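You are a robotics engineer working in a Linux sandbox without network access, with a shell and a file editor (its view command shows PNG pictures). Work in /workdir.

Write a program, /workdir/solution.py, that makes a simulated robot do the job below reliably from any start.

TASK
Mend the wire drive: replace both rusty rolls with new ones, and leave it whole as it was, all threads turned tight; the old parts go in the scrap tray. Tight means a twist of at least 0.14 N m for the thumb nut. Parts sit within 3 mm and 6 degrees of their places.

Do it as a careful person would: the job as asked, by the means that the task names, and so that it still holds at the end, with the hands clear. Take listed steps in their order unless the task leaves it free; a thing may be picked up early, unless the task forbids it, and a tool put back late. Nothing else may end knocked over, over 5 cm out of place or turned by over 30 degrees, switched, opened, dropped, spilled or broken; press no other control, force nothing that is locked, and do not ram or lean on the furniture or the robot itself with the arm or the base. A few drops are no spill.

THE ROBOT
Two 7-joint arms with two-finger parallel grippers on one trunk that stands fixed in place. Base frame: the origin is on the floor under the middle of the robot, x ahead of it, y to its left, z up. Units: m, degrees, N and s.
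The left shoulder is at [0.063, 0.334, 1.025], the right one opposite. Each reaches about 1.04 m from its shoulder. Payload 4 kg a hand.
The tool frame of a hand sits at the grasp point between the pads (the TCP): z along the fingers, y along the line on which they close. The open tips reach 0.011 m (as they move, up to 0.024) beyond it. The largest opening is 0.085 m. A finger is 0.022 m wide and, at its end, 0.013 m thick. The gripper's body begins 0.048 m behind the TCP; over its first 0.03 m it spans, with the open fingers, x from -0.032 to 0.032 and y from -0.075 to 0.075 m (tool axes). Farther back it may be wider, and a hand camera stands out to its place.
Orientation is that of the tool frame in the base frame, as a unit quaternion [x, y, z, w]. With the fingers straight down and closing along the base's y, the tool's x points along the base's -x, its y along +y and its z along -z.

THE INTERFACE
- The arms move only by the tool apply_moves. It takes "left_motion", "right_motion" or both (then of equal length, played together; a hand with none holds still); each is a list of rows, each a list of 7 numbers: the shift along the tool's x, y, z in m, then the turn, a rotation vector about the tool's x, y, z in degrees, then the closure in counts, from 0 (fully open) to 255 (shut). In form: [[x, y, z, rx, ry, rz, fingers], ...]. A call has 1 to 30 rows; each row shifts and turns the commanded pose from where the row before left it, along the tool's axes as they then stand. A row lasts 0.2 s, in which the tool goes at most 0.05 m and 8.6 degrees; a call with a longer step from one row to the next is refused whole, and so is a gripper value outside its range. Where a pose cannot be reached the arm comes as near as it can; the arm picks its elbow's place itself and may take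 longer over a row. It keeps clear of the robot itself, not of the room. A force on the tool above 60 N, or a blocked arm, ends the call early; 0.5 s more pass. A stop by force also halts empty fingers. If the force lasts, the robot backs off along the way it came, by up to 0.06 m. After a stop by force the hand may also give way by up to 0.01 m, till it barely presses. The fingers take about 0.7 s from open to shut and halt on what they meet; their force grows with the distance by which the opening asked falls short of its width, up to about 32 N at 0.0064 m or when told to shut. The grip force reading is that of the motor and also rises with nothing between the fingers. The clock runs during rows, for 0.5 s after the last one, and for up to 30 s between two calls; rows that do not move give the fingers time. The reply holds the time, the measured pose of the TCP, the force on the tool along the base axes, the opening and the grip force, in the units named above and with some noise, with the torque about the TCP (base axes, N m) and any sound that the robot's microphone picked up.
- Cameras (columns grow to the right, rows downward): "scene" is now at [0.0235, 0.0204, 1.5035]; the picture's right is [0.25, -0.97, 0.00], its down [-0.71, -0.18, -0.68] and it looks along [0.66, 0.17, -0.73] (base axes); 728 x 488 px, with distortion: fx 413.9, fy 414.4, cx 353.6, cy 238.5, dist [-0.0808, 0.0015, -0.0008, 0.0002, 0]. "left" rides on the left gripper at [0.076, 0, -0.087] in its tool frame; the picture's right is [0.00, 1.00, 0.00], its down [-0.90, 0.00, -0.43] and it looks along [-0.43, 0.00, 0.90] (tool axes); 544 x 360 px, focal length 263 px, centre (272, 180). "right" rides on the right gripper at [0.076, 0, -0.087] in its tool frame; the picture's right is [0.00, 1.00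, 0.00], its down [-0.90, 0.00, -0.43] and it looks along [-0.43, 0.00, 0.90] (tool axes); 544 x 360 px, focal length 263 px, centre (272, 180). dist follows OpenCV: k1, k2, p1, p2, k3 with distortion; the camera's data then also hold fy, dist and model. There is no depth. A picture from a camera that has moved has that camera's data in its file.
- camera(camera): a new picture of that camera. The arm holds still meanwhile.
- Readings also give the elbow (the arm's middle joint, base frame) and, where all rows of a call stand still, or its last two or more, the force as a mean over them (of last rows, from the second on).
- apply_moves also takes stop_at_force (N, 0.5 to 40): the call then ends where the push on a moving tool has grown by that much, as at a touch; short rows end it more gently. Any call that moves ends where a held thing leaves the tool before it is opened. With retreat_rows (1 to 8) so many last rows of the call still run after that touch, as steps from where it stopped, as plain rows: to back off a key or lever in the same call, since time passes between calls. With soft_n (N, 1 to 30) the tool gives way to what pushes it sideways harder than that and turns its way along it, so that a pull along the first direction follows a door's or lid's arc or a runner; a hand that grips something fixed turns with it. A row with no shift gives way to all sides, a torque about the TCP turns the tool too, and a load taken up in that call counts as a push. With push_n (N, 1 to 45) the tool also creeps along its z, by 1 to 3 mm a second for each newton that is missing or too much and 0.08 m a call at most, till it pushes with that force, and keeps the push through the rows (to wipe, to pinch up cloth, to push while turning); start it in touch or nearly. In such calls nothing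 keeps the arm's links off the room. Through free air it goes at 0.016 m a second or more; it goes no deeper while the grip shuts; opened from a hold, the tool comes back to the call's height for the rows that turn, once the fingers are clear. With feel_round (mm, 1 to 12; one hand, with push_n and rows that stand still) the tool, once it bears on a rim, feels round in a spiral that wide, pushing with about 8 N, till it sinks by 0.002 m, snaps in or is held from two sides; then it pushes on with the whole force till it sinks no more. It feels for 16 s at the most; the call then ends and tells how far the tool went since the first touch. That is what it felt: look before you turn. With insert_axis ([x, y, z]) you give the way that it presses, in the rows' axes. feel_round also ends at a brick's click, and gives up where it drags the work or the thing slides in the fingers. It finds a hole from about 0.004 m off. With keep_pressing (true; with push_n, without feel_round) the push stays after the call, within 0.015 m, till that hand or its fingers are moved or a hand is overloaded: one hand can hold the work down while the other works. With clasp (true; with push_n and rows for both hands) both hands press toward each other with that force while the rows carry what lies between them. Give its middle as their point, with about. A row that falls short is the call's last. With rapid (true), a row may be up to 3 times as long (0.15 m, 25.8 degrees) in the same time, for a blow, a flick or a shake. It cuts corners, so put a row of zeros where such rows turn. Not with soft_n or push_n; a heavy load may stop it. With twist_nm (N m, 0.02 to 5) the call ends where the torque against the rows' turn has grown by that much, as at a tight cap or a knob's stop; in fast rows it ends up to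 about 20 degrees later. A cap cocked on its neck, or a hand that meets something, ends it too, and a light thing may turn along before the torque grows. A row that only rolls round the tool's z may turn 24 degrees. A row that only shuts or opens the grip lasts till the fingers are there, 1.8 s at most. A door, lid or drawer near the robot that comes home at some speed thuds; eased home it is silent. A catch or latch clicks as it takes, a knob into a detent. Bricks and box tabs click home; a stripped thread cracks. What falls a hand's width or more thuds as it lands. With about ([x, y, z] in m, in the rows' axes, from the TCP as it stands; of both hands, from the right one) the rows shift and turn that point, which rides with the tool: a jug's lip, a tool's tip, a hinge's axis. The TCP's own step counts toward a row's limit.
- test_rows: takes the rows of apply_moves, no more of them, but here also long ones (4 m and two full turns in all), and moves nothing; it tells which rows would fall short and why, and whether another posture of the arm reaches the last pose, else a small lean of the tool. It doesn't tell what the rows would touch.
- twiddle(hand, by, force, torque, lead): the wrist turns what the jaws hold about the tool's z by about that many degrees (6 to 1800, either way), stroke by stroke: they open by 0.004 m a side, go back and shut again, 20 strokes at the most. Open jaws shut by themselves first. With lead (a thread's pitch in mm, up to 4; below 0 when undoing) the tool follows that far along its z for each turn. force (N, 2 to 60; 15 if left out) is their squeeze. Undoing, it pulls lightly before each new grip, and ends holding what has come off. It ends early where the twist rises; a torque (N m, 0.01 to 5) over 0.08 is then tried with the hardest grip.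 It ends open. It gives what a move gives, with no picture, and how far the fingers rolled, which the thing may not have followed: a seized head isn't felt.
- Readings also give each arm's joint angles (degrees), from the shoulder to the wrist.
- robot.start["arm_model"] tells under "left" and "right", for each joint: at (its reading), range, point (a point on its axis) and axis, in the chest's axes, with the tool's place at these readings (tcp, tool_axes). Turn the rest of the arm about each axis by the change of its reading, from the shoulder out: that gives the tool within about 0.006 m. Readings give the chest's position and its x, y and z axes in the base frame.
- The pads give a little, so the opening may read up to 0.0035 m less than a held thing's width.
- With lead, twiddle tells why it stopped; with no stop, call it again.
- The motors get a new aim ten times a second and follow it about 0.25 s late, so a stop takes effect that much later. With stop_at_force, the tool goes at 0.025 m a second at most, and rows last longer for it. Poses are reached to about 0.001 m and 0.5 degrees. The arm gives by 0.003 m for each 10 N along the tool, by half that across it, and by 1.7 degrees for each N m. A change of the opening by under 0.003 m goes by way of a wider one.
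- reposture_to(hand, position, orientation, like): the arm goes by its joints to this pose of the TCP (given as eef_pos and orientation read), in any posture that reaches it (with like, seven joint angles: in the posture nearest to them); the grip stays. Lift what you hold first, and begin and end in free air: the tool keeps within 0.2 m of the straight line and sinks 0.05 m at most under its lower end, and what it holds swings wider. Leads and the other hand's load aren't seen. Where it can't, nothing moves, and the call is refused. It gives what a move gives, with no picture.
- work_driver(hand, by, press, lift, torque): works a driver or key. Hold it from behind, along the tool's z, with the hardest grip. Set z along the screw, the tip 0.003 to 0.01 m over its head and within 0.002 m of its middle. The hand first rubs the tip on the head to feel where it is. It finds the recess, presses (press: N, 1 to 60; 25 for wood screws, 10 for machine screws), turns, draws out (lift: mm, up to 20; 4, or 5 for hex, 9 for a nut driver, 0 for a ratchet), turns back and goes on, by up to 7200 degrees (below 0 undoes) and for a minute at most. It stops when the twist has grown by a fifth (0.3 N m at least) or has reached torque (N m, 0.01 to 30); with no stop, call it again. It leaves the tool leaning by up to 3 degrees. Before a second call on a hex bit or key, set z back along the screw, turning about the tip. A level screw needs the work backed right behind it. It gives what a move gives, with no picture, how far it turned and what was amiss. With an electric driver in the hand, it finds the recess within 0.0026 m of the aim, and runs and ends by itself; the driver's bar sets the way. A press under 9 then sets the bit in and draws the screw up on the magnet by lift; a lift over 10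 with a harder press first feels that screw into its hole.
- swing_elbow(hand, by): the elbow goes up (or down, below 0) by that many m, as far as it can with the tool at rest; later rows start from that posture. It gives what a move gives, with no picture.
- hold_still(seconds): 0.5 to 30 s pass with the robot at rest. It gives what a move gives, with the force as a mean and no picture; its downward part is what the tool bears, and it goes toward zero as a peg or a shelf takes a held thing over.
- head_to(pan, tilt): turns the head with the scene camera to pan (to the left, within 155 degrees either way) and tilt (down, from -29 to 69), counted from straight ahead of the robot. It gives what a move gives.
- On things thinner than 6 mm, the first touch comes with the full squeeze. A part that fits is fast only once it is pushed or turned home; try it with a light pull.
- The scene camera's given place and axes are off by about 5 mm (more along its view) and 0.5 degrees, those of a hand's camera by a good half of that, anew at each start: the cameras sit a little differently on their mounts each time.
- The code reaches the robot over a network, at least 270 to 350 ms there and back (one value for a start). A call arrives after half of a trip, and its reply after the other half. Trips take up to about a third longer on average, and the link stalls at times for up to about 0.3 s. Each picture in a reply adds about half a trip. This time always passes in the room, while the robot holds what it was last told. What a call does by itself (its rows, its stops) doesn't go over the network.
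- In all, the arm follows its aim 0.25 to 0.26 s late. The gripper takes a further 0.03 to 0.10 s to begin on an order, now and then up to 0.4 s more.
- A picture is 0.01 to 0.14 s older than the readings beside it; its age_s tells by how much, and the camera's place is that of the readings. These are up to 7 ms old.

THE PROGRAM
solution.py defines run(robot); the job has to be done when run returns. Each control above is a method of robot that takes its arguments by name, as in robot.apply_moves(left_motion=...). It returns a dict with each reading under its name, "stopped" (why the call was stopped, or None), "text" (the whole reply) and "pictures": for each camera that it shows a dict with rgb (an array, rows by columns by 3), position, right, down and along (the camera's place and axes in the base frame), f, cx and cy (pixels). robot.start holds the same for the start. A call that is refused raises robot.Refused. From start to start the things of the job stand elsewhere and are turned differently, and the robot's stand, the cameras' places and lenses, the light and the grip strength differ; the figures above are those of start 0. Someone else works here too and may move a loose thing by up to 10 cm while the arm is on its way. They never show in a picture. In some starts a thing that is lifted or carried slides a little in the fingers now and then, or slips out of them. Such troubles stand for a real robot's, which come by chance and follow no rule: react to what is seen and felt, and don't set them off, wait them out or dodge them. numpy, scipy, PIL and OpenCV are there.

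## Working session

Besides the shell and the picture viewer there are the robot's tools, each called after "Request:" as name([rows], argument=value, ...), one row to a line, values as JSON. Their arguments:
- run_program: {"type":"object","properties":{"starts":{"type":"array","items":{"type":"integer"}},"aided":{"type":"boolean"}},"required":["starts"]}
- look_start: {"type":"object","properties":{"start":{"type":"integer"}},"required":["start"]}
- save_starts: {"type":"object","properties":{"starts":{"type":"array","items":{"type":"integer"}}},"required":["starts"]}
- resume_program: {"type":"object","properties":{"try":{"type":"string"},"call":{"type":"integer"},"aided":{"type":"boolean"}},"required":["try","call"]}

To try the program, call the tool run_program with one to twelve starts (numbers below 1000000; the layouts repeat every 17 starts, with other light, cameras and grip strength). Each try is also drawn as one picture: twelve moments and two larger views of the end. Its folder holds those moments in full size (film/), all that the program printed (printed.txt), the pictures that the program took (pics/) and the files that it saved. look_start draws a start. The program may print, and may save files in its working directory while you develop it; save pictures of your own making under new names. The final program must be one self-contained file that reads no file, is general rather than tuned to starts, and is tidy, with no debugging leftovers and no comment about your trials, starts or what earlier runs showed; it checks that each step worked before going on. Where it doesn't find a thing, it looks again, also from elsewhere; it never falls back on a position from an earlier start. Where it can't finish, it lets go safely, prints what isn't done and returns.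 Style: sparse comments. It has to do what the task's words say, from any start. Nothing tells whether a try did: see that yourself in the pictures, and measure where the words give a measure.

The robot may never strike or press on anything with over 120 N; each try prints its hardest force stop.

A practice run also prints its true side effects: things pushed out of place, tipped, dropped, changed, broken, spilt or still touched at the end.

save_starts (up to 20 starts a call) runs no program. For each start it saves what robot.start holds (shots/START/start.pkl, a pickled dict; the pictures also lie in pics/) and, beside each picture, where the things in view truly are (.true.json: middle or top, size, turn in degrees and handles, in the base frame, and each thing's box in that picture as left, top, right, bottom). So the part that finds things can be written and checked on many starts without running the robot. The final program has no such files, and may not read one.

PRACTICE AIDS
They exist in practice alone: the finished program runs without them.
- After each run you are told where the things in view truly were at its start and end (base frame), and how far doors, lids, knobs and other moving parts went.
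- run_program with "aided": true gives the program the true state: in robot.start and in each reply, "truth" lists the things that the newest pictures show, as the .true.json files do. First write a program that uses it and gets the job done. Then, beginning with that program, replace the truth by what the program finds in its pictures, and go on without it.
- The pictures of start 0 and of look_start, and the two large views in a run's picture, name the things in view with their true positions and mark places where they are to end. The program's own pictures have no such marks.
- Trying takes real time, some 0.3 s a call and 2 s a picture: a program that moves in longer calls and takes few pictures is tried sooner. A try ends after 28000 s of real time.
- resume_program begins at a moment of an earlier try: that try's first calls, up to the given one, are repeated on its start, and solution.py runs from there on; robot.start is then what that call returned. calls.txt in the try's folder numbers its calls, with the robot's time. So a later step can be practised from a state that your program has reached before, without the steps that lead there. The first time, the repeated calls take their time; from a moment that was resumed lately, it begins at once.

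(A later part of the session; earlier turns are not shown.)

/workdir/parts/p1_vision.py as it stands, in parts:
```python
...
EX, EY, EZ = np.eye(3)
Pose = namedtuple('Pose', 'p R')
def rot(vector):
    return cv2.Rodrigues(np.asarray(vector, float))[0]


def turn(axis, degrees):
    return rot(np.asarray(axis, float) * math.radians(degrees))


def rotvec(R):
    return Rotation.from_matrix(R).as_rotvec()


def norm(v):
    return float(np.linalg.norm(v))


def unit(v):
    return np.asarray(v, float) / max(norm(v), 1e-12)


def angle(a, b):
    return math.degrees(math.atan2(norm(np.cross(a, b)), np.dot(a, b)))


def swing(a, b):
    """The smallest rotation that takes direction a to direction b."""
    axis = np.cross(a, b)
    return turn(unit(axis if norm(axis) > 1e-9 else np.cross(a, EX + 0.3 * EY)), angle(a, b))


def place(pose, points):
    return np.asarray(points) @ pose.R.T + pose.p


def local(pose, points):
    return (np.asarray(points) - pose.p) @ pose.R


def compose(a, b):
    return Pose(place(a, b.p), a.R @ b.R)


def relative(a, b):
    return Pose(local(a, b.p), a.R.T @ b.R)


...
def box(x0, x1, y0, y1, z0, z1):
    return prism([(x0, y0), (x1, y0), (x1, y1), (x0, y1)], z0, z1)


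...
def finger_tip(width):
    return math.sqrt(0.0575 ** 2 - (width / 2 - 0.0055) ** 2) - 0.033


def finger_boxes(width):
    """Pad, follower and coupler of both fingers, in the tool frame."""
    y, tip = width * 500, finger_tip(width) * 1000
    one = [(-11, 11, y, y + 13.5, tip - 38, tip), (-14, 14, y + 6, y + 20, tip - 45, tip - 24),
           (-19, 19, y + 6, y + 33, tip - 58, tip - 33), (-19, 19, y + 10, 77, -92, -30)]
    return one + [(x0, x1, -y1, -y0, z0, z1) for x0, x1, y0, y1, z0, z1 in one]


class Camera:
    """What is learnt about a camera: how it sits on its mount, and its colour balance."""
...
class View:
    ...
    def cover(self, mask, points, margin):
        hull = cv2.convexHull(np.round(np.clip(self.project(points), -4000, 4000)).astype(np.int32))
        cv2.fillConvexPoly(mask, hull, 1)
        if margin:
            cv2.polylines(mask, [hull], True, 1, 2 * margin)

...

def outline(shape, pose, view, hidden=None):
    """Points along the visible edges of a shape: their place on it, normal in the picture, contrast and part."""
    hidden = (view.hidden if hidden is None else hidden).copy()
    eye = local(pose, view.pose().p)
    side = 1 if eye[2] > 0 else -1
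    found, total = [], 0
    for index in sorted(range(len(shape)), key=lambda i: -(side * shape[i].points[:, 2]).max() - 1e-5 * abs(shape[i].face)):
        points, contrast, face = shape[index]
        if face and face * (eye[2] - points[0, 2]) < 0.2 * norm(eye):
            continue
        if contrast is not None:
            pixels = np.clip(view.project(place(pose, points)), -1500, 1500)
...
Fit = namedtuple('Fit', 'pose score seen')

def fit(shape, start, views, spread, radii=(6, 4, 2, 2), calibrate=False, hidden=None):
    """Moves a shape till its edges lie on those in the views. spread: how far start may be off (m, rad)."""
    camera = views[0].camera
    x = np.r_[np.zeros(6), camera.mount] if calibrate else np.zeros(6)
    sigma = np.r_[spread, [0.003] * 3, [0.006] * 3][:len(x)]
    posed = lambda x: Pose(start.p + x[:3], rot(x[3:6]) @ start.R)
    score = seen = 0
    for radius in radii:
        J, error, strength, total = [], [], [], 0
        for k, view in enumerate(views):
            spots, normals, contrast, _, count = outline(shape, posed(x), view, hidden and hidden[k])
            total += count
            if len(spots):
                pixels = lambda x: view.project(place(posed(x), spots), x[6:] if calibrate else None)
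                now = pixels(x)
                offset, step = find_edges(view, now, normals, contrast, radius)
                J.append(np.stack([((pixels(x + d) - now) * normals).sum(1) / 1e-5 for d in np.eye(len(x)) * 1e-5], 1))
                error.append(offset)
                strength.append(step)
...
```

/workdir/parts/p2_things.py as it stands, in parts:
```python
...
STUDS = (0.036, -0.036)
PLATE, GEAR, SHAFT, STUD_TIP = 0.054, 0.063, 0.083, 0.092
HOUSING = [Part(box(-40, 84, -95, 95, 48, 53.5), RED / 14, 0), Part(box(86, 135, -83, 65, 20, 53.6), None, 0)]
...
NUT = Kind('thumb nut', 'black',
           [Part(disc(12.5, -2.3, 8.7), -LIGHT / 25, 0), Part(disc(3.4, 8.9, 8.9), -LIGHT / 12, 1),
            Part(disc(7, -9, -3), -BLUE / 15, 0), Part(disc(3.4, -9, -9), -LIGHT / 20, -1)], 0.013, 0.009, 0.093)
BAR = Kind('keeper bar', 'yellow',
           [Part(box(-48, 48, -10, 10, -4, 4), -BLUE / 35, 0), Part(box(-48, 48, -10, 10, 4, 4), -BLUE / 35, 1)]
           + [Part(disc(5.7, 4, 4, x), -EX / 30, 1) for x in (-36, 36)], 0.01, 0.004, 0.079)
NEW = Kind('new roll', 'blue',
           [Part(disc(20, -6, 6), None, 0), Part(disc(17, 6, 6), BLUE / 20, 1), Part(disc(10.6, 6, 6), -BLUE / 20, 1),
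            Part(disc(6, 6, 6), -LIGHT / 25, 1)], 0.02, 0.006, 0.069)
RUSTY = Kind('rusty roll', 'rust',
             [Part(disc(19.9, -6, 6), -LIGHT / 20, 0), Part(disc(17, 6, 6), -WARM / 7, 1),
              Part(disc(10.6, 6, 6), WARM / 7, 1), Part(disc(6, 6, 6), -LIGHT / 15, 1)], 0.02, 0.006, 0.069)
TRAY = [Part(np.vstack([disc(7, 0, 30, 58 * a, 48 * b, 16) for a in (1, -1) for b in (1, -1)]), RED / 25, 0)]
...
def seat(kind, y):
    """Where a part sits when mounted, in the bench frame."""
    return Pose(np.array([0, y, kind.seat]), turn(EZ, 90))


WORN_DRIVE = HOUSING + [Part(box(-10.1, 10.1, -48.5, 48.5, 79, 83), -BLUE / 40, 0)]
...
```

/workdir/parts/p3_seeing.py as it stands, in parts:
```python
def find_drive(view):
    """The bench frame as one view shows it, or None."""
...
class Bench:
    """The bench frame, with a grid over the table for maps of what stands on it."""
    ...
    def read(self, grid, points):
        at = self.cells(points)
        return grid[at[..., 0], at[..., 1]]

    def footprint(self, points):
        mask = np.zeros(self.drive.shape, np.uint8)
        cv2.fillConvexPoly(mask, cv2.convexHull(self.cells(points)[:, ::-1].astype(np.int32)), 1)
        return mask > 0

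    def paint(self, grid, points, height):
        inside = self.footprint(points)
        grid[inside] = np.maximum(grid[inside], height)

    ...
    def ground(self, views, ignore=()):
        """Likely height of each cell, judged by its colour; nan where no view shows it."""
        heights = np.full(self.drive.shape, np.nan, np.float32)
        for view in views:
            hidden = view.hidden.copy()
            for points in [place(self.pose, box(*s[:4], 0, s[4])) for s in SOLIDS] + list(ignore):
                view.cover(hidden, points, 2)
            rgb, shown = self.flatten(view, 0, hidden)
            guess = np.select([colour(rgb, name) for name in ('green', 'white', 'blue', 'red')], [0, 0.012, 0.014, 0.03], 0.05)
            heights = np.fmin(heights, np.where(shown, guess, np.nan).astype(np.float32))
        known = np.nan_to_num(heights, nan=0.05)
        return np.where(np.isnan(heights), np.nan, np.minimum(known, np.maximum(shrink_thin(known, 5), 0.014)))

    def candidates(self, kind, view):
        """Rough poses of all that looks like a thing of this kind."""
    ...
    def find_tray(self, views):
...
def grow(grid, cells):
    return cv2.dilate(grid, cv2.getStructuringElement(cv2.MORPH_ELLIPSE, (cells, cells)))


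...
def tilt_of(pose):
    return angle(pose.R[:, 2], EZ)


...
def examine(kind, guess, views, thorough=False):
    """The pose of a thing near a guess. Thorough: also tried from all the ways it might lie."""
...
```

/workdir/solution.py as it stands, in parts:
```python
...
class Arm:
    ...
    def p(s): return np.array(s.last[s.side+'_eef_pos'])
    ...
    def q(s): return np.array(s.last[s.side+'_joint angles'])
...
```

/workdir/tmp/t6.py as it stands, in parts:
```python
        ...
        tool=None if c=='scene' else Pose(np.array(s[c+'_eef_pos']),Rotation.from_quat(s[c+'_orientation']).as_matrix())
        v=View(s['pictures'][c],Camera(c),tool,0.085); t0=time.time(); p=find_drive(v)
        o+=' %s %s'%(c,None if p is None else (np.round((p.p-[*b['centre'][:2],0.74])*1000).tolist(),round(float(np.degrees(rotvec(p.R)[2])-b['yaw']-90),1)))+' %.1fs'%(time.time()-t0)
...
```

```bash
cd /workdir; python3 - <<'E'
s=open('parts/p1_vision.py').read()
s=s.replace("def fit(shape, start, views, spread, radii=(6, 4, 2, 2), calibrate=False, hidden=None):","def fit(shape, start, views, spread, radii=(6, 4, 2, 2), calibrate=False, axes=np.eye(3)):")
s=s.replace('spread: how far start may be off (m, rad)."""','spread: how far it may be off, along and about axes."""')
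s=s.replace("Pose(start.p + x[:3], rot(x[3:6]) @ start.R)","Pose(start.p + axes @ x[:3], rot(axes @ x[3:6]) @ start.R)")
s=s.replace("""        for k, view in enumerate(views):
            spots, normals, contrast, _, count = outline(shape, posed(x), view, hidden and hidden[k])""","""        for view in views:
            spots, normals, contrast, _, count = outline(shape, posed(x), view)""")
s=s.replace("def outline(shape, pose, view, hidden=None):","def outline(shape, pose, view):").replace("    hidden = (view.hidden if hidden is None else hidden).copy()\n    eye","    hidden = view.hidden.copy()\n    eye")
s=s.replace("(-19, 19, y + 6, y + 33, tip - 58, tip - 33)","(-16, 16, y + 6, y + 35, tip - 58, tip - 35)")
open('parts/p1_vision.py','w').write(s)
E
cat > parts/p4_arm.py <<'E'
class Again(Exception):
    """A step did not work out and is to be tried anew."""


class Failure(Exception):
    """The job cannot go on."""


def raised(pose, height):
    return Pose(pose.p + EZ * height, pose.R)


def downward(yaw, lean=0):
    return turn(EZ, yaw) @ np.diag([-1.0, 1, -1]) @ turn(EY, lean)


def lattice(bounds, spacing):
    """Points over the surface of a box."""
    low, high = np.array(bounds[::2]), np.array(bounds[1::2])
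    axes = [np.linspace(a, b, math.ceil((b - a) / spacing) + 1) for a, b in zip(low, high)]
    points = np.stack(np.meshgrid(*axes), -1).reshape(-1, 3)
    return points[(np.isclose(points, low) | np.isclose(points, high)).any(1)] / 1000


HAND = np.vstack([lattice(b, 13) for b in ((-32, 32, -42, 42, -97, -48), (-40, 40, -40, 40, -190, -97),
                                          (-58, -32, -19, 19, -120, -82), (38, 98, -22, 22, -115, -80),
                                          (38, 85, -45, 45, -175, -125))])
HAND_CAMERA = np.array([0.076, 0, -0.087])
LINE_OF_SIGHT = unit([-0.25, 0, 0.97])
STILL = [0] * 6


def gripper_points(*widths):
    """Points on the pads, and on all the rest of the hand, over these openings."""
    boxes = [finger_boxes(w) for w in widths]
    pads = [lattice(b[i], 5.5) for b in boxes for i in (0, 4)]
    links = [lattice(b[i], 10) for b in boxes[:1] for i in (1, 2, 3, 5, 6, 7)]
    return np.vstack(pads), np.vstack(links + [HAND])


class Arm:
    def __init__(self, robot, side, readings):
        self.robot, self.side, self.readings = robot, side, readings
        model = robot.start['arm_model'][side]
        chest = Pose(np.array(readings['chest position']), np.array(readings['chest axes']).T)
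        self.home, self.limits = np.array(model['at']), np.array(model['range'])
        self.pivots = place(chest, model['point'])
        self.axes = np.array([unit(chest.R @ a) for a in model['axis']])
        self.home_tool = compose(chest, Pose(np.array(model['tcp']), np.array(model['tool_axes']).T))
        self.shoulder = self.pivots[1]
        self.camera = Camera(side)
        self.calibrated = False
        self.closure = 0
        self.held = None

    def reading(self, name):
        return np.array(self.readings[f'{self.side}_{name}'], float)

    @property
    def pose(self):
        return Pose(self.reading('eef_pos'), Rotation.from_quat(self.reading('orientation')).as_matrix())

    @property
    def width(self):
        return float(self.reading('grip_width'))

    @property
    def wrist(self):
        return self.reading('joint angles')[6]

    def distance(self, point):
        return norm((point - self.shoulder)[:2])

    def forward(self, joints):
        link, pivots, axes = Pose(np.zeros(3), np.eye(3)), [], []
        for pivot, axis, by in zip(self.pivots, self.axes, joints - self.home):
            pivots.append(place(link, pivot))
            axes.append(link.R @ axis)
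            R = turn(axis, by)
            link = compose(link, Pose(pivot - R @ pivot, R))
        return compose(link, self.home_tool), np.array(pivots), np.array(axes)

    def solve(self, goal):
        """Joint angles for a tool pose with the elbow up, and by how much they miss it."""
        dx, dy, _ = goal.p - 0.3 * goal.R[:, 2] - self.shoulder
        joints = np.array([math.degrees(math.atan2(dy, dx)) * self.axes[0, 2], 45, 0, 70, 0, 65, 0])
        for _ in range(25):
            tool, pivots, axes = self.forward(joints)
            error = np.r_[goal.p - tool.p, 0.3 * rotvec(goal.R @ tool.R.T), -0.05 * math.radians(joints[2])]
            if norm(error) < 3e-4:
                break
            J = np.vstack([np.cross(axes, tool.p - pivots).T, 0.3 * axes.T, 0.05 * np.eye(7)[2]])
            step = np.linalg.solve(J.T @ J + 1e-4 * np.eye(7), J.T @ error)
            joints = joints + np.degrees(step / max(1, abs(step[:6]).max() / 0.5))
            joints[:6] = np.clip(joints[:6], self.limits[:6, 0] + 4, self.limits[:6, 1] - 4)
            joints[6] = (joints[6] + 180) % 360 - 180
        return joints, norm(error[:6])

    def call(self, name, **arguments):
        reply = getattr(self.robot, name)(**arguments)
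        self.readings.update(reply)
        if self.held and self.width < self.held.width - 0.004:
            thing, self.held = self.held, None
            thing.pose, thing.stud = compose(self.pose, thing.grip), None
            raise Again(f'the {thing.kind.name} slipped out')
        return reply

    def send(self, steps, **options):
        """Plays steps of six numbers with the fingers as last set; tells whether they were cut short."""
        rows = [[*map(float, step), self.closure] for step in steps]
        for i in range(0, len(rows), 30):
            if self.call('apply_moves', **{self.side + '_motion': rows[i:i + 30]}, **options)['stopped']:
                return True
        return False

    def steps(self, poses):
        steps, last = [], self.pose
        for pose in poses:
            shift, spin = local(last, pose.p), np.degrees(rotvec(last.R.T @ pose.R))
            count = max(1, math.ceil(norm(shift) / 0.035), math.ceil(norm(spin) / 8.3))
            steps += [[*turn(spin, i / count).T @ shift / count, *spin / count] for i in range(count)]
            last = pose
        return steps

    def path(self, goal):
        """Poses from here to the goal, with the wrist going the way that stays within its range."""
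        start = self.pose
        lean = rotvec(swing(start.R[:, 2], goal.R[:, 2]))
        rest = (rot(lean) @ start.R).T @ goal.R
        roll = math.degrees(math.atan2(rest[1, 0], rest[0, 0]))
        here = self.wrist + (self.solve(start)[0][6] - self.wrist + 180) % 360 - 180
        roll += 360 * round((self.solve(goal)[0][6] - here - roll) / 360)
        count = math.ceil(max(1, norm(goal.p - start.p) / 0.025, math.hypot(roll, math.degrees(norm(lean))) / 8))
        return [Pose(start.p + t * (goal.p - start.p), rot(lean * t) @ start.R @ turn(EZ, roll * t))
                for t in np.arange(1, count + 1) / count]

    def move(self, goal, **options):
        return self.send(self.steps([goal]), **options)

    def shift(self, by, **options):
        return self.move(Pose(self.pose.p + by, self.pose.R), **options)

    def nudge(self, goal, gain):
        now = self.pose
        return self.steps([Pose(now.p + gain * (goal.p - now.p), now.R @ rot(gain * rotvec(now.R.T @ goal.R)))])

    def settle(self, goal, within=0.0004):
        for gain in (1, 0.8, 0.8, 0.7, 0.7):
            error = goal.p - self.pose.p
            if norm(error[:2]) < within and abs(error[2]) < 0.0015:
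                break
            if self.send(self.nudge(goal, gain), stop_at_force=6):
                break

    def roll(self, degrees, sink=0.0, pace=22.5):
        count = max(1, math.ceil(abs(degrees) / pace))
        return [[0, 0, sink / count, 0, 0, degrees / count]] * count

    def set_fingers(self, width):
        self.closure = int(np.clip(round(255 * (1 - width / 0.0852)), 0, 255))

    def fingers(self, width):
        if width:
            self.held = None
        self.set_fingers(width)
        self.send([STILL])

    def load(self, samples=1):
        """Force along and torque about the tool's z, at rest."""
        values = []
        for _ in range(samples):
            self.send([STILL] * 2)
            values.append([self.reading(name) @ self.pose.R[:, 2] for name in ('force', 'ft_torque')])
        return np.mean(values, 0)
E
cat > parts/p5_work.py <<'E'
class Thing:
    def __init__(self, kind, pose=None, stud=None):
        self.kind, self.pose = kind, pose
        self.stud = stud    # the bench y of its seat while it is mounted
        self.grip = None    # its pose in the tool frame while it is held
        self.width = 0
        self.sure = False   # whether the last picture showed how it is held
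        self.failed = []    # tool orientations that did not get hold of it

    def points(self, pose=None):
        solids = [part.points for part in self.kind.shape if not part.face]
        return place(pose or self.pose, lattice((-48, 48, -10, 10, -4, 4), 8) if self.kind is BAR else np.vstack(solids))


def cheapest(options, extra):
    """The option with the least sum of its own cost and extra(option); options are (cost, option)."""
    best, least = None, 1e4
    for cost, option in sorted(options, key=lambda o: o[0]):
        if cost >= least:
            break
        cost += extra(option, least - cost)
        if cost < least:
            best, least = option, cost
    return best


class Workshop:
    """Looking, carrying, taking and setting down on the bench."""

    def __init__(self, robot):
        self.robot = robot
        self.readings = dict(robot.start)
        self.arms = [Arm(robot, side, self.readings) for side in ('left', 'right')]
        self.main = self.active = self.bench = self.ground = self.tray = None
        self.things = []

    # What stands where

    def left_end(self):
        table = (self.ground == 0).sum(0) > 15
        return max(0.3, self.bench.xy[0, table, 1].max(initial=0))

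    def heights(self, ground, without=None):
        bench = self.bench
        grid = np.maximum(ground, bench.drive).astype(np.float32)
        if self.tray:
            grid[bench.footprint(place(self.tray, TRAY[0].points))] = 0.03
            grid[bench.footprint(place(self.tray, box(-59, 59, -49, 49, 0, 0)))] = 0.004
        for thing in self.things:
            if thing.pose and thing is not without and all(thing is not arm.held for arm in self.arms):
                bench.paint(grid, thing.points(), thing.points()[:, 2].max() - bench.z)
        return grid

    def backdrop(self):
        """Heights that keep the hand off the leaflets behind the drive."""
        return np.clip((self.bench.xy[..., 0] - 0.125) * 2.5, 0, 0.3).astype(np.float32)

    def airspace(self):
        """The height over each cell that is free for travel."""
        known = self.heights(np.clip(np.nan_to_num(self.ground, nan=0.06), 0.02, None))
        return grow(np.maximum(known, self.backdrop()), 11) + 0.012

    def depths(self, grid, points):
        return self.bench.read(grid, points) + self.bench.z - points[:, 2]

    def in_tray(self, point):
        return self.tray is not None and (abs(local(self.tray, point)) < [0.055, 0.045, 0.04]).all()

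    # Moving

    def awkwardness(self, arm, pose):
        """What a pose costs the arm: infinite where it is out of reach."""
        if norm(pose.p - 0.31 * pose.R[:, 2] - arm.shoulder) > 0.745:
            return math.inf
        joints, miss = arm.solve(pose)
        if miss > 0.001 or abs(joints[6]) > 155:
            return math.inf
        cost = (joints[6] / 130) ** 4 + abs(joints[6] - arm.wrist) / 400 + max(0, 25 - joints[3]) / 20
        # Turning the wrist one way swings the elbow out, so that way is spared near the bench's end.
        reach = max(local(self.bench.pose, p)[1] for p in (pose.p, pose.p - 0.31 * pose.R[:, 2])) - self.left_end()
        return cost + np.clip(reach / 0.1 + 2.3, 0, 1) * max(0, joints[6]) / 40 + max(0, reach + 0.06) * 100

    def hand_points(self, arm):
        points = list(gripper_points(arm.width))
        return np.vstack(points + ([arm.held.points(arm.held.grip)] if arm.held else []))

    def travel(self, arm, goal, opening=None):
        """Takes the hand to a pose, low but clear of all that stands on the bench."""
        points, airspace = self.hand_points(arm), self.airspace()
        if opening is not None:
            points = np.vstack([points, *gripper_points(opening)])
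        for _ in range(3):
            path = [arm.pose] + arm.path(goal)
            xy = np.array([pose.p[:2] for pose in path])
            needed = np.array([pose.p[2] + self.depths(airspace, place(pose, points)).max() for pose in path])
            apart = np.linalg.norm(xy[:, None] - xy, axis=2)
            lows = (needed - 1.5 * np.maximum(apart - 0.025, 0)).max(1)
            path = [raised(pose, max(0, z - pose.p[2])) for pose, z in zip(path, lows)]
            if opening is not None and opening > arm.width + 0.003 and path[0].p[2] > arm.pose.p[2] + 0.005:
                arm.move(path.pop(0))
            if opening is not None:
                arm.set_fingers(opening)
            arm.send(arm.steps(path + [goal]))
            if norm(arm.pose.p - goal.p) < 0.006 and norm(rotvec(arm.pose.R.T @ goal.R)) < 0.05:
                return
        raise Again('the hand did not get where it should')

    def use(self, arm):
        """Makes room for an arm by drawing the other one back."""
        if arm is self.active:
            return arm
        other = self.arms[1 - self.arms.index(arm)]
        side = -1 if arm.side == 'right' else 1
        corners = [(x, y) for x in (-0.18, 0.05) for y in ((-0.33, 0.28) if arm is self.main else (0, 0.33 * side))]
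        busy = np.vstack([np.linspace(arm.shoulder, self.bench.point(*c), 20) for c in corners])[:, :2]
        room = lambda p: min(0.3, np.linalg.norm(busy - p[:2], axis=1).min())
        now = other.pose
        if room(now.p) < 0.3 or now.p[2] < self.bench.z + 0.2:
            spots = [other.shoulder * [1, 1, 0] + turn(EZ, a) @ EX * r + EZ * (self.bench.z + 0.33)
                     for a in range(-70, 71, 10) for r in (0.33, 0.4, 0.47)]
            spots = [p for p in spots if (local(self.bench.pose, p)[:2] < [-0.12, 0.25]).all()]
            options = [(-40 * room(p) + 6 * norm(p - now.p), Pose(p, downward(yaw))) for p in spots for yaw in range(0, 360, 45)]
            goal = cheapest(options, lambda pose, _: self.awkwardness(other, pose))
            if goal:
                self.travel(other, goal)
        self.active = arm
        return arm

    def arm_for(self, point):
        nearer = min(self.arms, key=lambda arm: arm.distance(point) + 0.05 * (arm is not self.main))
        arm = self.use(self.main if self.main.distance(point) < 0.8 else nearer)
        if not arm.calibrated:
            views = [self.look(arm, self.bench.point(0.02, 0, 0.06), 0.3)]
            views.append(self.look(arm, self.bench.point(0.02, 0, 0.06), 0.26, unlike=views))
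            fit(HOUSING, self.bench.pose, views, [2e-4] * 6, (8, 6, 4, 2, 2), calibrate=True)
            arm.calibrated = True
        return arm

    # Looking

    def snap(self, arm):
        """A picture by the hand's camera; it also updates the map, and the pose of what the hand holds."""
        reply = arm.call('camera', camera=arm.side)
        view = View(reply['pictures'][arm.side], arm.camera, arm.pose, arm.width)
        if arm.held:
            self.regard(arm.held, view)
            view.cover(view.hidden, arm.held.points(compose(view.tool, arm.held.grip)), 4)
        if self.main.calibrated:
            self.note_ground(view)
        return view

    def note_ground(self, view):
        ground = self.bench.ground([view])
        self.ground = np.where(np.isnan(ground), self.ground, ground)

    def regard(self, thing, view):
        tool, grip = view.tool, thing.grip
        spread = [0.004, 0.001, 0.004, 0.01, 0.02 if thing.kind is NUT else 0.15, 0.01]
        attempt = lambda dx, dz, lean: fit(thing.kind.shape, compose(tool, Pose(grip.p + [dx, 0, dz], turn(EY, lean) @ grip.R)),
                                           [view], spread, (7, 5, 3, 2, 2), axes=tool.R)
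        best = attempt(0, 0, 0)
        if best.score < 0.6:
            slid = [attempt(dx, dz, lean) for dx in (-0.005, 0, 0.005) for dz in (0, 0.005) for lean in (-18, 0, 18)]
            best = max([best._replace(score=best.score + 0.05)] + slid, key=lambda f: f.score)
        thing.sure = best.score > 0.5
        if thing.sure:
            grip = relative(tool, best.pose)
            thing.grip = Pose(grip.p * [1, 0, 1], grip.R)

    def look(self, arm, point, distance=0.2, unlike=(), yaw=None):
        """A picture of a point from a handy direction, and another one than that of the views in unlike."""
        points, airspace = self.hand_points(arm), self.airspace()
        heights = self.heights(np.zeros_like(self.bench.drive))
        outward = np.cross(unit((point - arm.shoulder) * [1, 1, 0]), EZ)
        options = []
        for a in range(0, 360, 20):
            for lean in (0, -14):
                for out in (0, 12, 24, 36):
                    R = turn(outward, out) @ downward(a, lean)
                    sight = R @ LINE_OF_SIGHT
                    pose = Pose(point - sight * distance - R @ HAND_CAMERA, R)
                    cost = (angle(sight, -EZ) / 30) ** 2 + (angle(R[:, 2], -EZ) / 35) ** 2
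                    cost += sum(3 * max(0, 1 - angle(sight, point - v.pose().p) / 30) for v in unlike)
                    if yaw is not None:
                        cost += angle(R[:, 0], downward(yaw)[:, 0]) / 10
                    options.append((cost, pose))

        def extra(pose, budget):
            ray = np.linspace(point, place(pose, HAND_CAMERA), 30)[4:]
            cost = 200 * max(0, self.depths(airspace, place(pose, points)).max()) + 100 * max(0, self.depths(heights, ray).max() + 0.01)
            return cost if cost > budget else cost + self.awkwardness(arm, pose)

        goal = cheapest(options, extra)
        if goal is None:
            raise Again('no way to look there')
        self.travel(arm, goal, None if arm.held else 0.085)
        return self.snap(arm)

    def sweep(self):
        """Points from which the whole work place is seen."""
        return [self.bench.point(x, y) for x, y in ((-0.06, 0.17), (-0.1, -0.03), (-0.07, -0.22), (0.07, -0.2), (0.07, 0.17), (0.03, 0))]

    def taken(self, thing, point):
        """Whether what shows at this point is something else than the thing looked for."""
        x, y, z = local(self.bench.pose, point)
        if thing.kind is RUSTY and self.in_tray(point) or not (-0.24 < x < 0.2 and -0.005 < z < 0.125):
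            return True
        return any(other is not thing and other.kind is thing.kind and other.pose
                   and norm(other.pose.p - point) < (0.03 if other.stud is not None else 0.015) for other in self.things)

    def guesses(self, thing, view):
        poses = self.bench.candidates(thing.kind, view) + ([thing.pose] if thing.pose else [])
        if thing.kind is not NUT:
            poses += [compose(self.bench.pose, seat(thing.kind, y)) for y in ([0] if thing.kind is BAR else STUDS)]
        fits = [examine(thing.kind, pose, [view]) for pose in poses]
        fits = [f for f in fits if f.score > 0.3 and not self.taken(thing, f.pose.p)]
        near = lambda f: norm(f.pose.p - thing.pose.p) if thing.pose else 0
        return [f.pose for f in sorted(fits, key=lambda f: min(near(f), 0.2) - f.score)]

    def settled(self, thing, pose, views):
        """A fitted pose made exact where the thing lies flat, on the table or in its seat."""
        kind = thing.kind
        up = EZ if pose.R[2, 2] > 0 else -EZ
        if angle(pose.R[:, 2], up) > (8 if kind is NUT else 4):
            return pose
        pose, spread = Pose(pose.p, swing(pose.R[:, 2], up) @ pose.R), [0.003, 0.003, 0.003, 1e-4, 1e-4, 0.05]
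        for y in [0] if kind is BAR else STUDS:
            mounted = compose(self.bench.pose, seat(kind, y))
            if norm((mounted.p - pose.p)[:2]) < 0.003 and abs(mounted.p[2] - pose.p[2]) < 0.002:
                return mounted
        if abs(pose.p[2] - kind.half - self.bench.z) < 0.0025:
            pose, spread[2] = raised(pose, self.bench.z + kind.half - pose.p[2]), 1e-4
        return fit(kind.shape, pose, views, spread, (3, 2, 2)).pose

    def confirm(self, thing, guess, view):
        """Takes a close look at a guess. Where it is the thing, notes its pose and returns the arm and the views."""
        kind, arm = thing.kind, self.arm_for(guess.p)
        if view.camera is not arm.camera or norm(view.pose().p - guess.p) > 0.24:
            view = self.look(arm, guess.p)
            guess = next((g for g in self.guesses(thing, view) if norm(g.p - guess.p) < 0.04), guess)
        views = [view]
        found = examine(kind, guess, views)
        if found.score < 0.68 or tilt_of(found.pose) > (7 if kind is NUT else 3):
            views.append(self.look(arm, guess.p, unlike=views))
            found = max((examine(kind, g, views, thorough=True) for g in (guess, found.pose)), key=lambda f: f.score)
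        if found.score < 0.5 or self.taken(thing, found.pose.p):
            return None
        thing.pose = self.settled(thing, found.pose, views)
        return arm, views

    def locate(self, thing):
        """Finds a thing: first where it was last known, then all over the work place, from several sides."""
        looks = [(point, 0.33) for point in self.sweep()] * 2
        if thing.pose:
            below = thing.pose.p.copy()
            below[2] = min(below[2], self.bench.z + self.bench.read(self.bench.drive, below) + 0.01)
            looks = [(below, 0.2), (below, 0.32)] + looks
        wrong, seen = [], []
        for point, distance in looks:
            arm = self.arm_for(point) if distance < 0.3 else self.use(self.main)
            try:
                view = self.look(arm, point, distance, [v for p, v in seen if p is point])
                seen.append((point, view))
                for guess in self.guesses(thing, view)[:3]:
                    if sum(norm(guess.p - p) < 0.02 for p in wrong) < (1 if len(seen) < 8 else 2):
                        wrong.append(guess.p)
                        found = self.confirm(thing, guess, view)
                        if found:
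                            return found
            except Again:
                continue
        raise Failure(f'a {thing.kind.name} is nowhere to be seen')

    # Taking and setting down

    def clash(self, arm, heights, pads, body):
        """A cost function for tool poses: how far the pads and the rest of the hand come into things, or near them."""
        tight, wide, far = grow(heights, 3), grow(heights, 7), grow(heights, 13)
        backdrop, solid = self.backdrop(), grow(self.bench.drive, 3)

        def cost(pose, budget):
            near, rest = place(pose, pads), place(pose, body)
            if max(self.depths(solid, near).max(), self.depths(solid, rest).max()) > 0:
                return math.inf
            total = 0
            for grid, points, margin, weight in ((tight, near, 0, 12), (wide, near, 0, 1.5), (far, near, 0, 0.5),
                                                 (wide, rest, 0.003, 12), (far, rest, 0.003, 1), (backdrop, rest, 0, 8)):
                depth = np.clip(self.depths(grid, points) + margin, 0, 0.004) / 0.004
                total += weight * math.sqrt(depth.sum() / 20)
            return total if total > budget else total + self.awkwardness(arm, pose)

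        return cost

    def plan_grasp(self, arm, thing, views):
        kind, axis = thing.kind, thing.pose.R[:, 2]
        width = 2 * kind.radius
        middle = thing.pose.p + axis * (0.003 if kind is NUT else 0)
        deepest = 0.008 if kind is NUT or tilt_of(thing.pose) > 10 else kind.half - 0.0007
        lines = [unit(np.cross(EZ, thing.pose.R[:, 0] if kind is BAR else axis)) * s for s in (1, -1)]
        if kind is not BAR:
            compass = [self.bench.pose.R @ turn(EZ, a) @ EX for a in range(0, 360, 15)]
            lines = [unit(d - axis * (axis @ d)) for d in compass if abs(axis @ d) < 0.18] + [d for d in lines if norm(d) > 0.5]
        options = []
        for y in lines:
            plumb = unit(y * y[2] - EZ)
            square = math.degrees(math.atan2(np.cross(plumb, -axis) @ y, plumb @ -axis))
            for lean in {0, 10, 20, 30, 45, -10, -20, -30, -45, round(float(np.clip(square, -45, 45)))}:
                z = turn(y, lean) @ plumb
                R = np.c_[np.cross(y, z), y, z]
                askew = angle(z, -axis)
                cost = 0.0015 * lean ** 2 + 20 * abs(y[2]) + sum(4 * (norm(rotvec(R.T @ old)) < 0.4) for old in thing.failed)
                if kind is not RUSTY:
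                    cost += 3 * (askew > 3) + 0.2 * max(0, askew - 25)
                aside = -np.sign(R[2, 0]) * min(0.006, abs(lean) / 6000)
                for depth in np.arange(deepest, 0, -0.001):
                    options.append((cost + 500 * (deepest - depth), Pose(middle - R @ [aside, 0, finger_tip(width) - depth], R)))
        ground = np.nan_to_num(self.bench.ground(views, [thing.points()]))
        return cheapest(options, self.clash(arm, self.heights(ground, thing), *gripper_points(width + 0.011, width)))

    def hold(self, arm, thing):
        """Notes that the shut fingers hold the thing."""
        if not -0.005 < arm.width - 2 * thing.kind.radius < 0.003:
            raise Again(f'the fingers did not close on the {thing.kind.name}')
        grip = relative(arm.pose, thing.pose)
        axis = unit(grip.R[:, 2] * [1, 0, 1])
        thing.grip, thing.width = Pose(grip.p * [1, 0, 1], swing(grip.R[:, 2], axis) @ grip.R), arm.width
        arm.held = thing

    def grab(self, thing, found=None):
        """Takes a thing up from wherever it lies; returns the arm that holds it."""
        arm, views = found or self.locate(thing)
        kind = thing.kind
        grasp = self.plan_grasp(arm, thing, views)
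        if grasp is None:
            raise Again(f'no room to take the {kind.name}')
        self.travel(arm, raised(grasp, 0.05), 2 * kind.radius + 0.011)
        view = self.snap(arm)
        found = examine(kind, thing.pose, [view])
        if found.score < 0.4 or norm(np.cross(found.pose.p - thing.pose.p, unit(thing.pose.p - view.pose().p))) > 0.004:
            raise Again(f'the {kind.name} is no longer where it was')
        before = thing.pose
        thing.pose = self.settled(thing, examine(kind, before, views + [view]).pose, views + [view])
        spin = swing(before.R[:, 0] * [1, 1, 0], thing.pose.R[:, 0] * [1, 1, 0]) if kind is BAR else np.eye(3)
        grasp = Pose(grasp.p + thing.pose.p - before.p, (spin if np.trace(spin) > 2.9 else np.eye(3)) @ grasp.R)
        thing.failed.append(grasp.R)
        arm.move(raised(grasp, 0.022), stop_at_force=5)
        arm.settle(raised(grasp, 0.022), 0.0006)
        arm.shift(EZ * (grasp.p[2] - arm.pose.p[2]), stop_at_force=4)
        if arm.pose.p[2] - grasp.p[2] > 0.004:
            raise Again(f'the fingers met something beside the {kind.name}')
        arm.fingers(0)
        self.hold(arm, thing)
        self.lift(arm, thing)
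        thing.failed.clear()
        return arm

    def lift(self, arm, thing):
        x, y, z = local(self.bench.pose, thing.pose.p)
        beside = np.array([x, y]) - np.clip([x, y], [-0.04, -0.095], [0.084, 0.095])
        reach = 0.05 if thing.kind is BAR else thing.kind.radius
        if z < PLATE - 0.01 and norm(beside) < reach + 0.016:
            way = [EZ * 0.008, self.bench.pose.R[:, :2] @ unit(beside) * 0.018, EZ * 0.025]
        else:
            way = [EZ * (max(0.008, STUD_TIP + 0.006 + thing.kind.half - z) if z > PLATE else 0.03)]
        for by in way:
            if arm.shift(by, stop_at_force=7):
                arm.send([STILL])
                arm.shift(EZ * -0.05, stop_at_force=3)
                arm.fingers(2 * thing.kind.radius + 0.008)
                raise Again(f'the {thing.kind.name} is caught on something')
        thing.stud = None
        self.snap(arm)

    def plan_release(self, arm, spots, heights):
        """The tool pose that sets the held thing down on one of the spots; spots are (cost, point)."""
        thing = arm.held
        pads, body = gripper_points(thing.width + 0.009, thing.width)
        pads = np.vstack([pads, thing.points(thing.grip)])
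        axis = thing.grip.R[:, 2]
        level = round(float(np.clip(math.degrees(math.atan2(axis[0], -axis[2])), -45, 45)))
        yaw = math.degrees(rotvec(self.bench.pose.R)[2])
        options = []
        for lean in {0, 10, 20, 30, 40, -10, -20, -30, -40, level}:
            for a in range(0, 360, 15):
                R = downward(yaw + a, lean)
                tilt = angle(R @ axis, EZ)
                cost = 0.001 * lean ** 2 + (0.25 * tilt if thing.kind is NUT else 0.1 * min(tilt, 180 - tilt))
                offset = R @ thing.grip.p * [1, 1, 0] + EZ * ((pads @ R[2]).min() - 0.0005)
                options += [(cost + extra, Pose(point - offset, R)) for extra, point in spots]
        clash = self.clash(arm, heights, pads, body)
        roomy = grow(heights, 25)

        def extra(pose, budget):
            crowded = 0 if thing.kind is RUSTY else 4 * np.mean(self.depths(roomy, thing.points(compose(pose, thing.grip))) > 0)
            return crowded + clash(pose, budget - crowded)

        goal = cheapest(options, extra)
        if goal is None:
            raise Failure(f'no place to set the {thing.kind.name} down')
        return goal

    def release(self, arm, goal):
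        """Lowers the held thing till it touches, lets go and draws back; returns a view of it."""
        thing = arm.held
        arm.move(raised(goal, 0.012), stop_at_force=4)
        arm.shift(EZ * (goal.p[2] - 0.006 - arm.pose.p[2]), stop_at_force=3)
        thing.pose = compose(arm.pose, thing.grip)
        arm.fingers(thing.width + 0.009)
        arm.shift(EZ * 0.05)
        return self.snap(arm)

    def room(self):
        """For each cell, how far the bare table goes on around it."""
        free = self.heights(np.nan_to_num(self.ground, nan=1)) == 0
        return cv2.distanceTransform(free.astype(np.uint8), cv2.DIST_L2, 5) * Bench.CELL

    def free_spots(self, arm):
        bench = self.bench
        cost = 150 * np.maximum(0, (0.06 if arm.held.kind is BAR else 0.05) - self.room())
        cost += 25 * abs(bench.xy[..., 0] + 0.11) + 6 * abs(bench.xy[..., 1] - local(bench.pose, arm.pose.p)[1])
        for user in {arm, self.main}:
            cost += 60 * np.maximum(0, np.linalg.norm((bench.points(0) - user.shoulder)[..., :2], axis=2) - 0.68)
        spots = []
        for _ in range(6):
            at = np.unravel_index(cost.argmin(), cost.shape)
            spots.append((cost[at], bench.point(*bench.xy[at])))
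            cost[np.linalg.norm(bench.xy - bench.xy[at], axis=2) < 0.02] = math.inf
        return spots

    def set_aside(self, arm):
        """Sets the held thing down on a free patch of the table."""
        thing = arm.held
        for _ in range(3):
            goal = self.plan_release(arm, self.free_spots(arm), self.heights(np.nan_to_num(self.ground, nan=0.05)))
            spot, before = place(goal, thing.grip.p), self.room()
            self.travel(arm, raised(goal, 0.05))
            self.snap(arm)
            if self.bench.read(self.room(), spot) > min(0.035, self.bench.read(before, spot) - 0.008):
                break
        view = self.release(arm, goal)
        found = examine(thing.kind, thing.pose, [view])
        if found.score > 0.45:
            thing.pose = self.settled(thing, found.pose, [view])
        else:
            self.locate(thing)
E
cat > parts/p6_job.py <<'E'
PITCH = 0.001
STROKE = 300
TIGHT = 0.19


class Job(Workshop):
    def __init__(self, robot):
        super().__init__(robot)
        self.nuts = [Thing(NUT, stud=y) for y in STUDS]
        self.bar = Thing(BAR, stud=0)
        self.rusty = [Thing(RUSTY, stud=y) for y in STUDS]
        self.new = [Thing(NEW) for _ in STUDS]
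        self.things = [*self.nuts, self.bar, *self.rusty, *self.new]
        self.scrapped = []

    def steps(self):
        sides = list(zip(('left', 'right'), STUDS, self.nuts, self.rusty, self.new))
        return ([('find the drive', self.find_bench), ('measure the drive', self.measure), ('look over the bench', self.survey)]
                + [(f'take the {side} thumb nut off', self.take_off_nut, nut, y) for side, y, nut, _, _ in sides]
                + [('take the keeper bar off', self.take_off_bar)]
                + [(f'put the {side} rusty roll in the scrap tray', self.scrap, roll) for side, _, _, roll, _ in sides]
                + [(f'fit the {side} new roll', self.mount, roll, y) for side, y, _, _, roll in sides]
                + [('put the keeper bar back', self.mount, self.bar, 0)]
                + [(f'screw the {side} thumb nut on tight', self.screw_on, nut, y) for side, y, nut, _, _ in sides]
                + [('check the work', self.inspect)])

    def attempt(self, step, *arguments):
        for _ in range(8):
            try:
                return step(*arguments)
            except Again as trouble:
                print(f'Trying again: {trouble}.')
                reason = trouble
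                self.free_hands()
        raise Failure(reason)

    def free_hands(self):
        for arm in self.arms:
            try:
                if arm.held:
                    self.set_aside(arm)
            except Again as trouble:
                print(f'While setting it down, {trouble}.')
            if arm.held:
                arm.shift(EZ * -0.2, stop_at_force=3)
                arm.held.pose = compose(arm.pose, arm.held.grip)
            if arm.closure == 255:
                arm.fingers(arm.width + 0.009)
            if self.bench and arm.pose.p[2] < self.bench.z + 0.13:
                arm.shift(EZ * min(0.05, self.bench.z + 0.135 - arm.pose.p[2]), stop_at_force=8)

    # Getting to know the place

    def find_bench(self):
        cameras = {arm.side: arm for arm in self.arms}
        pan, tilt = self.readings['head pan, tilt']
        for by in (None, 0, -30, 30, -60, 60):
            pictures = self.robot.start['pictures']
            if by is not None:
                self.arms[0].call('head_to', pan=float(np.clip(pan + by, -150, 150)), tilt=tilt)
                pictures = self.arms[0].call('camera', camera='scene')['pictures']
            for name, picture in sorted(pictures.items(), reverse=True):
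                arm = cameras.get(name)
                pose = find_drive(View(picture, arm.camera, arm.pose, arm.width) if arm else View(picture, Camera(name)))
                if pose:
                    return self.adopt(pose)
            if by == 0:
                for arm, side in zip(self.arms, (1, -1)):
                    arm.shift(unit((arm.shoulder - arm.pose.p) * [1, 1, 0]) * max(0, arm.distance(arm.pose.p) - 0.36), stop_at_force=10)
        raise Failure('the wire drive is nowhere to be seen')

    def adopt(self, pose):
        self.bench = Bench(pose)
        self.ground = np.full(self.bench.drive.shape, np.nan, np.float32)
        self.main = self.main or min(self.arms, key=lambda arm: max(arm.distance(self.bench.point(0, y)) for y in STUDS))
        for thing in self.things:
            if thing.stud is not None:
                thing.pose = compose(pose, seat(thing.kind, thing.stud))

    def measure(self):
        """Views from all round give both the drive's exact place and the camera's on the hand."""
        arm = self.use(self.main)
        views = [self.look(arm, self.bench.point(-0.01, 0, 0.06), 0.3)]
        pose = find_drive(views[0])
        if pose is None or norm(pose.p - self.bench.pose.p) > 0.06:
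            self.find_bench()
            raise Again('the drive is not where it seemed to be')
        self.adopt(pose)
        yaw = math.degrees(rotvec(pose.R)[2])
        for a in (270, 225, 135, 90):
            views.append(self.look(arm, self.bench.point(0.012, 0, 0.07), 0.2, views[-1:], yaw + a))
        found = fit(WORN_DRIVE, pose, views, [0.01, 0.01, 0.01, 1e-4, 1e-4, 0.05], (10, 8, 6, 4, 3, 2, 2), calibrate=True)
        if found.score < 0.45:
            arm.camera.mount[:] = 0
            raise Again('the views of the drive do not agree')
        arm.calibrated = True
        self.adopt(found.pose)
        for view in views[::-1]:
            self.note_ground(view)

    def survey(self):
        points = self.sweep()
        for point in points[2::-1] + points[3:]:
            view = self.look(self.main, point, 0.33)
            self.tray = self.bench.find_tray([view]) or self.tray
            for roll in self.new:
                if roll.pose is None:
                    roll.pose = next((g for g in self.guesses(roll, view) if examine(NEW, g, [view]).score > 0.55), None)
            if point is points[0] and self.tray and all(roll.pose for roll in self.new):
                break
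        for roll in self.new:
            if roll.pose is None:
                self.locate(roll)

    # Taking apart

    def over_stud(self, y, height, wrist):
        """The upright tool pose on a stud's axis with the wrist at this angle."""
        pose = Pose(self.bench.point(0, y, height), downward(180))
        for _ in range(2):
            pose = Pose(pose.p, pose.R @ turn(EZ, wrist - self.main.solve(pose)[0][6]))
        return pose

    def regrip(self, arm, pose, back):
        """Lets go of the nut, rolls the hand back to a pose and takes hold again."""
        arm.held = None
        arm.set_fingers(0.037)
        if back:
            arm.send([STILL] + arm.roll(back))
        arm.send(arm.nudge(pose, 0.8))
        arm.fingers(0)
        if abs(arm.width - 0.025) > 0.004:
            raise Again('the fingers did not close on the thumb nut')

    def holds_on(self, arm):
        """Whether the nut in the fingers resists a light pull."""
        arm.send([[0, 0, -0.003, 0, 0, 0], STILL])
        return arm.load()[0] > 2.5

    def unscrew(self, nut, y):
        arm = self.use(self.main)
        height = nut.pose.p[2] - self.bench.z
        grasp = self.over_stud(y, height + finger_tip(0.025) - 0.005, STROKE / 2)
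        self.travel(arm, raised(grasp, 0.025), 0.037)
        arm.settle(raised(grasp, 0.022), 0.0006)
        arm.shift(EZ * (grasp.p[2] - arm.pose.p[2]), stop_at_force=5)
        lead = PITCH * STROKE / 360
        for stroke in range(14):
            rise = min(stroke * lead, NUT.seat + 0.006 - height)
            self.regrip(arm, raised(grasp, rise), STROKE if stroke else 0)
            below = arm.pose.p[2] - self.bench.z - height - rise
            arm.send(arm.roll(-STROKE, -lead))
            if not self.holds_on(arm) and not arm.shift(EZ * 0.004, stop_at_force=5):
                nut.pose, nut.stud = Pose(arm.pose.p - EZ * below, np.eye(3)), None
                self.hold(arm, nut)
                return self.lift(arm, nut)
        raise Again('the thumb nut does not come off')

    def on_stud(self, nut):
        """The y of the stud on which a nut stands, if any."""
        x, y, z = local(self.bench.pose, nut.pose.p)
        return next((s for s in STUDS if math.hypot(x, y - s) < 0.003 and z > NUT.seat - 0.003 and tilt_of(nut.pose) < 8), None)

    def grab(self, thing, found=None):
        if thing.kind is NUT:
            found = self.locate(thing)
            if self.on_stud(thing) is not None:
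                self.unscrew(thing, self.on_stud(thing))
                return self.main
        return super().grab(thing, found)

    def take_off_nut(self, nut, y):
        if nut.stud is None:
            self.grab(nut)
        else:
            nut.stud = None
            self.unscrew(nut, y)
        self.set_aside(self.active)

    def take_off_bar(self):
        self.set_aside(self.grab(self.bar))

    def check_tray(self, arm):
        """Finds the tray anew; returns the poses of the rusty rolls in it."""
        looks = [(point, 0.33) for point in self.sweep()]
        if self.tray:
            looks = [(self.tray.p, 0.23), (self.tray.p, 0.33)] + looks
        for point, distance in looks:
            view = self.look(arm, point, distance)
            tray = self.bench.find_tray([view])
            if tray and (distance > 0.3 or norm(tray.p - point) > 0.04):
                view = self.look(arm, tray.p, 0.23)
                tray = self.bench.find_tray([view])
            if tray:
                self.tray = tray
                return self.rolls_in_tray(view)
        raise Failure('the scrap tray is nowhere to be seen')

    def rolls_in_tray(self, view):
        guesses = self.bench.candidates(RUSTY, view) + [roll.pose for roll in self.rusty]
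        poses = []
        for found in sorted((examine(RUSTY, g, [view]) for g in guesses if self.in_tray(g.p)), key=lambda f: -f.score):
            if found.score > 0.35 and self.in_tray(found.pose.p) and all(norm(found.pose.p - p.p) > 0.012 for p in poses):
                poses.append(found.pose)
        for roll, pose in zip(self.scrapped, poses):
            roll.pose = pose
        return poses

    def scrap(self, roll):
        if roll.stud is None and len(self.check_tray(self.use(self.main))) > len(self.scrapped):
            return self.scrapped.append(roll)
        arm = self.grab(roll)
        if arm is not self.main:
            self.set_aside(arm)
            arm = self.grab(roll)
        for _ in range(4):
            spots = [(abs(y) * 50, place(self.tray, [x, y, 0.004])) for x in (-0.025, 0.025) for y in (0, -0.016, 0.016)]
            goal = self.plan_release(arm, spots, self.heights(np.zeros_like(self.ground)))
            self.travel(arm, raised(goal, 0.05))
            found = fit(TRAY, self.tray, [self.snap(arm)], [0.01, 0.01, 1e-4, 1e-4, 1e-4, 0.1])
            if found.score > 0.4 and norm(found.pose.p - self.tray.p) < 0.003:
                break
            self.check_tray(arm)
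        else:
            raise Again('the scrap tray is not where it was')
        view = self.release(arm, goal)
        if len(self.rolls_in_tray(view)) <= len(self.scrapped) and len(self.check_tray(arm)) <= len(self.scrapped):
            raise Again('the rusty roll is not in the tray')
        self.scrapped.append(roll)

    # Putting together

    def well_held(self, thing):
        (x, _, z), askew = thing.grip.p, angle(thing.grip.R[:, 2], -EZ)
        overlap = finger_tip(thing.width) - z + thing.kind.half
        return thing.sure and askew < 4 and abs(x) < 0.006 and 0.004 < overlap < 2 * thing.kind.half + 0.002

    def fetch(self, thing):
        """Gets a thing square into the main hand, if need be by setting it down and taking it anew."""
        for _ in range(6):
            arm = self.grab(thing)
            if arm is self.main and self.well_held(thing):
                return arm
            self.set_aside(arm)
        raise Failure(f'the {thing.kind.name} cannot be taken squarely')

    def present(self, arm, y, R):
        """Holds the thing level just over the studs; returns the tool's height with the thing in its seat."""
        thing = arm.held

        def seated():
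            axis = R @ thing.grip.R[:, 2]
            level = swing(axis, EZ) @ R if angle(axis, EZ) > 1.5 else R
            return Pose(self.bench.point(0, y, thing.kind.seat) - level @ thing.grip.p, level)

        clear = STUD_TIP + thing.kind.half - thing.kind.seat
        self.travel(arm, raised(seated(), clear + 0.016))
        grip = thing.grip
        self.snap(arm)
        if not thing.sure or norm(thing.grip.p - grip.p) < 0.002:
            thing.grip, thing.sure = grip, True
        if not self.well_held(thing):
            raise Again(f'the {thing.kind.name} has slid in the fingers')
        arm.move(raised(seated(), clear + 0.004), stop_at_force=4)
        arm.settle(raised(seated(), clear + 0.004))
        return seated().p[2]

    def mount(self, thing, y):
        """Slides a roll or the bar down the studs."""
        arm, kind = self.fetch(thing), thing.kind
        yaw = math.degrees(rotvec(self.bench.pose.R)[2])
        options = [(0, Pose(self.bench.point(0, y, 0.13), downward(yaw + a))) for a in (90, -90)]
        R = cheapest(options, lambda pose, _: self.awkwardness(arm, pose)).R
        for _ in range(3):
            home = self.present(arm, y, R)
            arm.shift(EZ * (home - 0.005 - arm.pose.p[2]), stop_at_force=5)
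            if arm.pose.p[2] > home + 0.002:
                arm.send([STILL] * 3, push_n=8, feel_round=2.5)
            if arm.pose.p[2] < home + 0.002:
                break
            arm.shift(EZ * 0.025, stop_at_force=7)
        else:
            raise Again(f'the {kind.name} does not go on')
        arm.fingers(thing.width + 0.009)
        thing.pose = compose(self.bench.pose, seat(kind, y))
        arm.shift(EZ * 0.05, stop_at_force=7)
        if not self.is_seated(thing, y, [self.snap(arm)]):
            raise Again(f'the {kind.name} does not sit in its place')
        thing.stud = y

    def is_seated(self, thing, y, views):
        home = compose(self.bench.pose, seat(thing.kind, y))
        for _ in range(3):
            found = fit(thing.kind.shape, home, views, [0.001, 0.001, 0.004, 0.1, 0.1, 0.05])
            if found.score > 0.4 and norm(found.pose.p - home.p) < 0.0024 and tilt_of(found.pose) < 5:
                return True
            views = views + [self.look(self.main, home.p, 0.18, views)]
        return False

    def screw_on(self, nut, y):
        arm = self.fetch(nut)
        R = self.over_stud(y, 0.12, -STROKE / 2).R
        for tries in range(4):
            home = self.present(arm, y, R)
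            arm.shift(EZ * (home - arm.pose.p[2]), stop_at_force=4)
            if tries:
                arm.send([STILL] * 3, push_n=6, feel_round=2)
            arm.send(arm.roll(STROKE), push_n=5, twist_nm=0.12)
            arm.shift(EZ * 0.002)
            if self.holds_on(arm):
                break
            arm.shift(EZ * 0.015, stop_at_force=7)
        else:
            raise Again('the thumb nut does not take the thread')
        lead, height = PITCH * STROKE / 360, NUT.seat + finger_tip(0.025) - 0.005
        nut.pose = compose(self.bench.pose, raised(seat(NUT, y), 0.005))
        start = self.over_stud(y, height, -STROKE / 2)
        for stroke in range(14):
            turned = (math.degrees(rotvec(start.R.T @ arm.pose.R)[2]) + 20) % 360 - 20
            self.regrip(arm, raised(start, max(0, 0.0055 - stroke * lead)), -turned or -1)
            if arm.send(arm.roll(STROKE, lead, 22.5 if stroke < 5 else 10), twist_nm=0.1) and self.tighten(arm):
                break
        else:
            raise Again('the thumb nut does not get tight')
        arm.fingers(0.037)
        arm.shift(EZ * 0.035, stop_at_force=7)
        if not self.is_seated(nut, y, [self.snap(arm)]):
            raise Again('the thumb nut is not all the way down')
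        nut.pose, nut.stud = compose(self.bench.pose, seat(NUT, y)), y

    def tighten(self, arm):
        """Turns on in small steps till the twist says tight; False where the nut runs free or the wrist at its end."""
        for step in range(15):
            twist = -arm.load(2)[1]
            if twist > TIGHT and -arm.load(3)[1] > TIGHT - 0.01:
                return True
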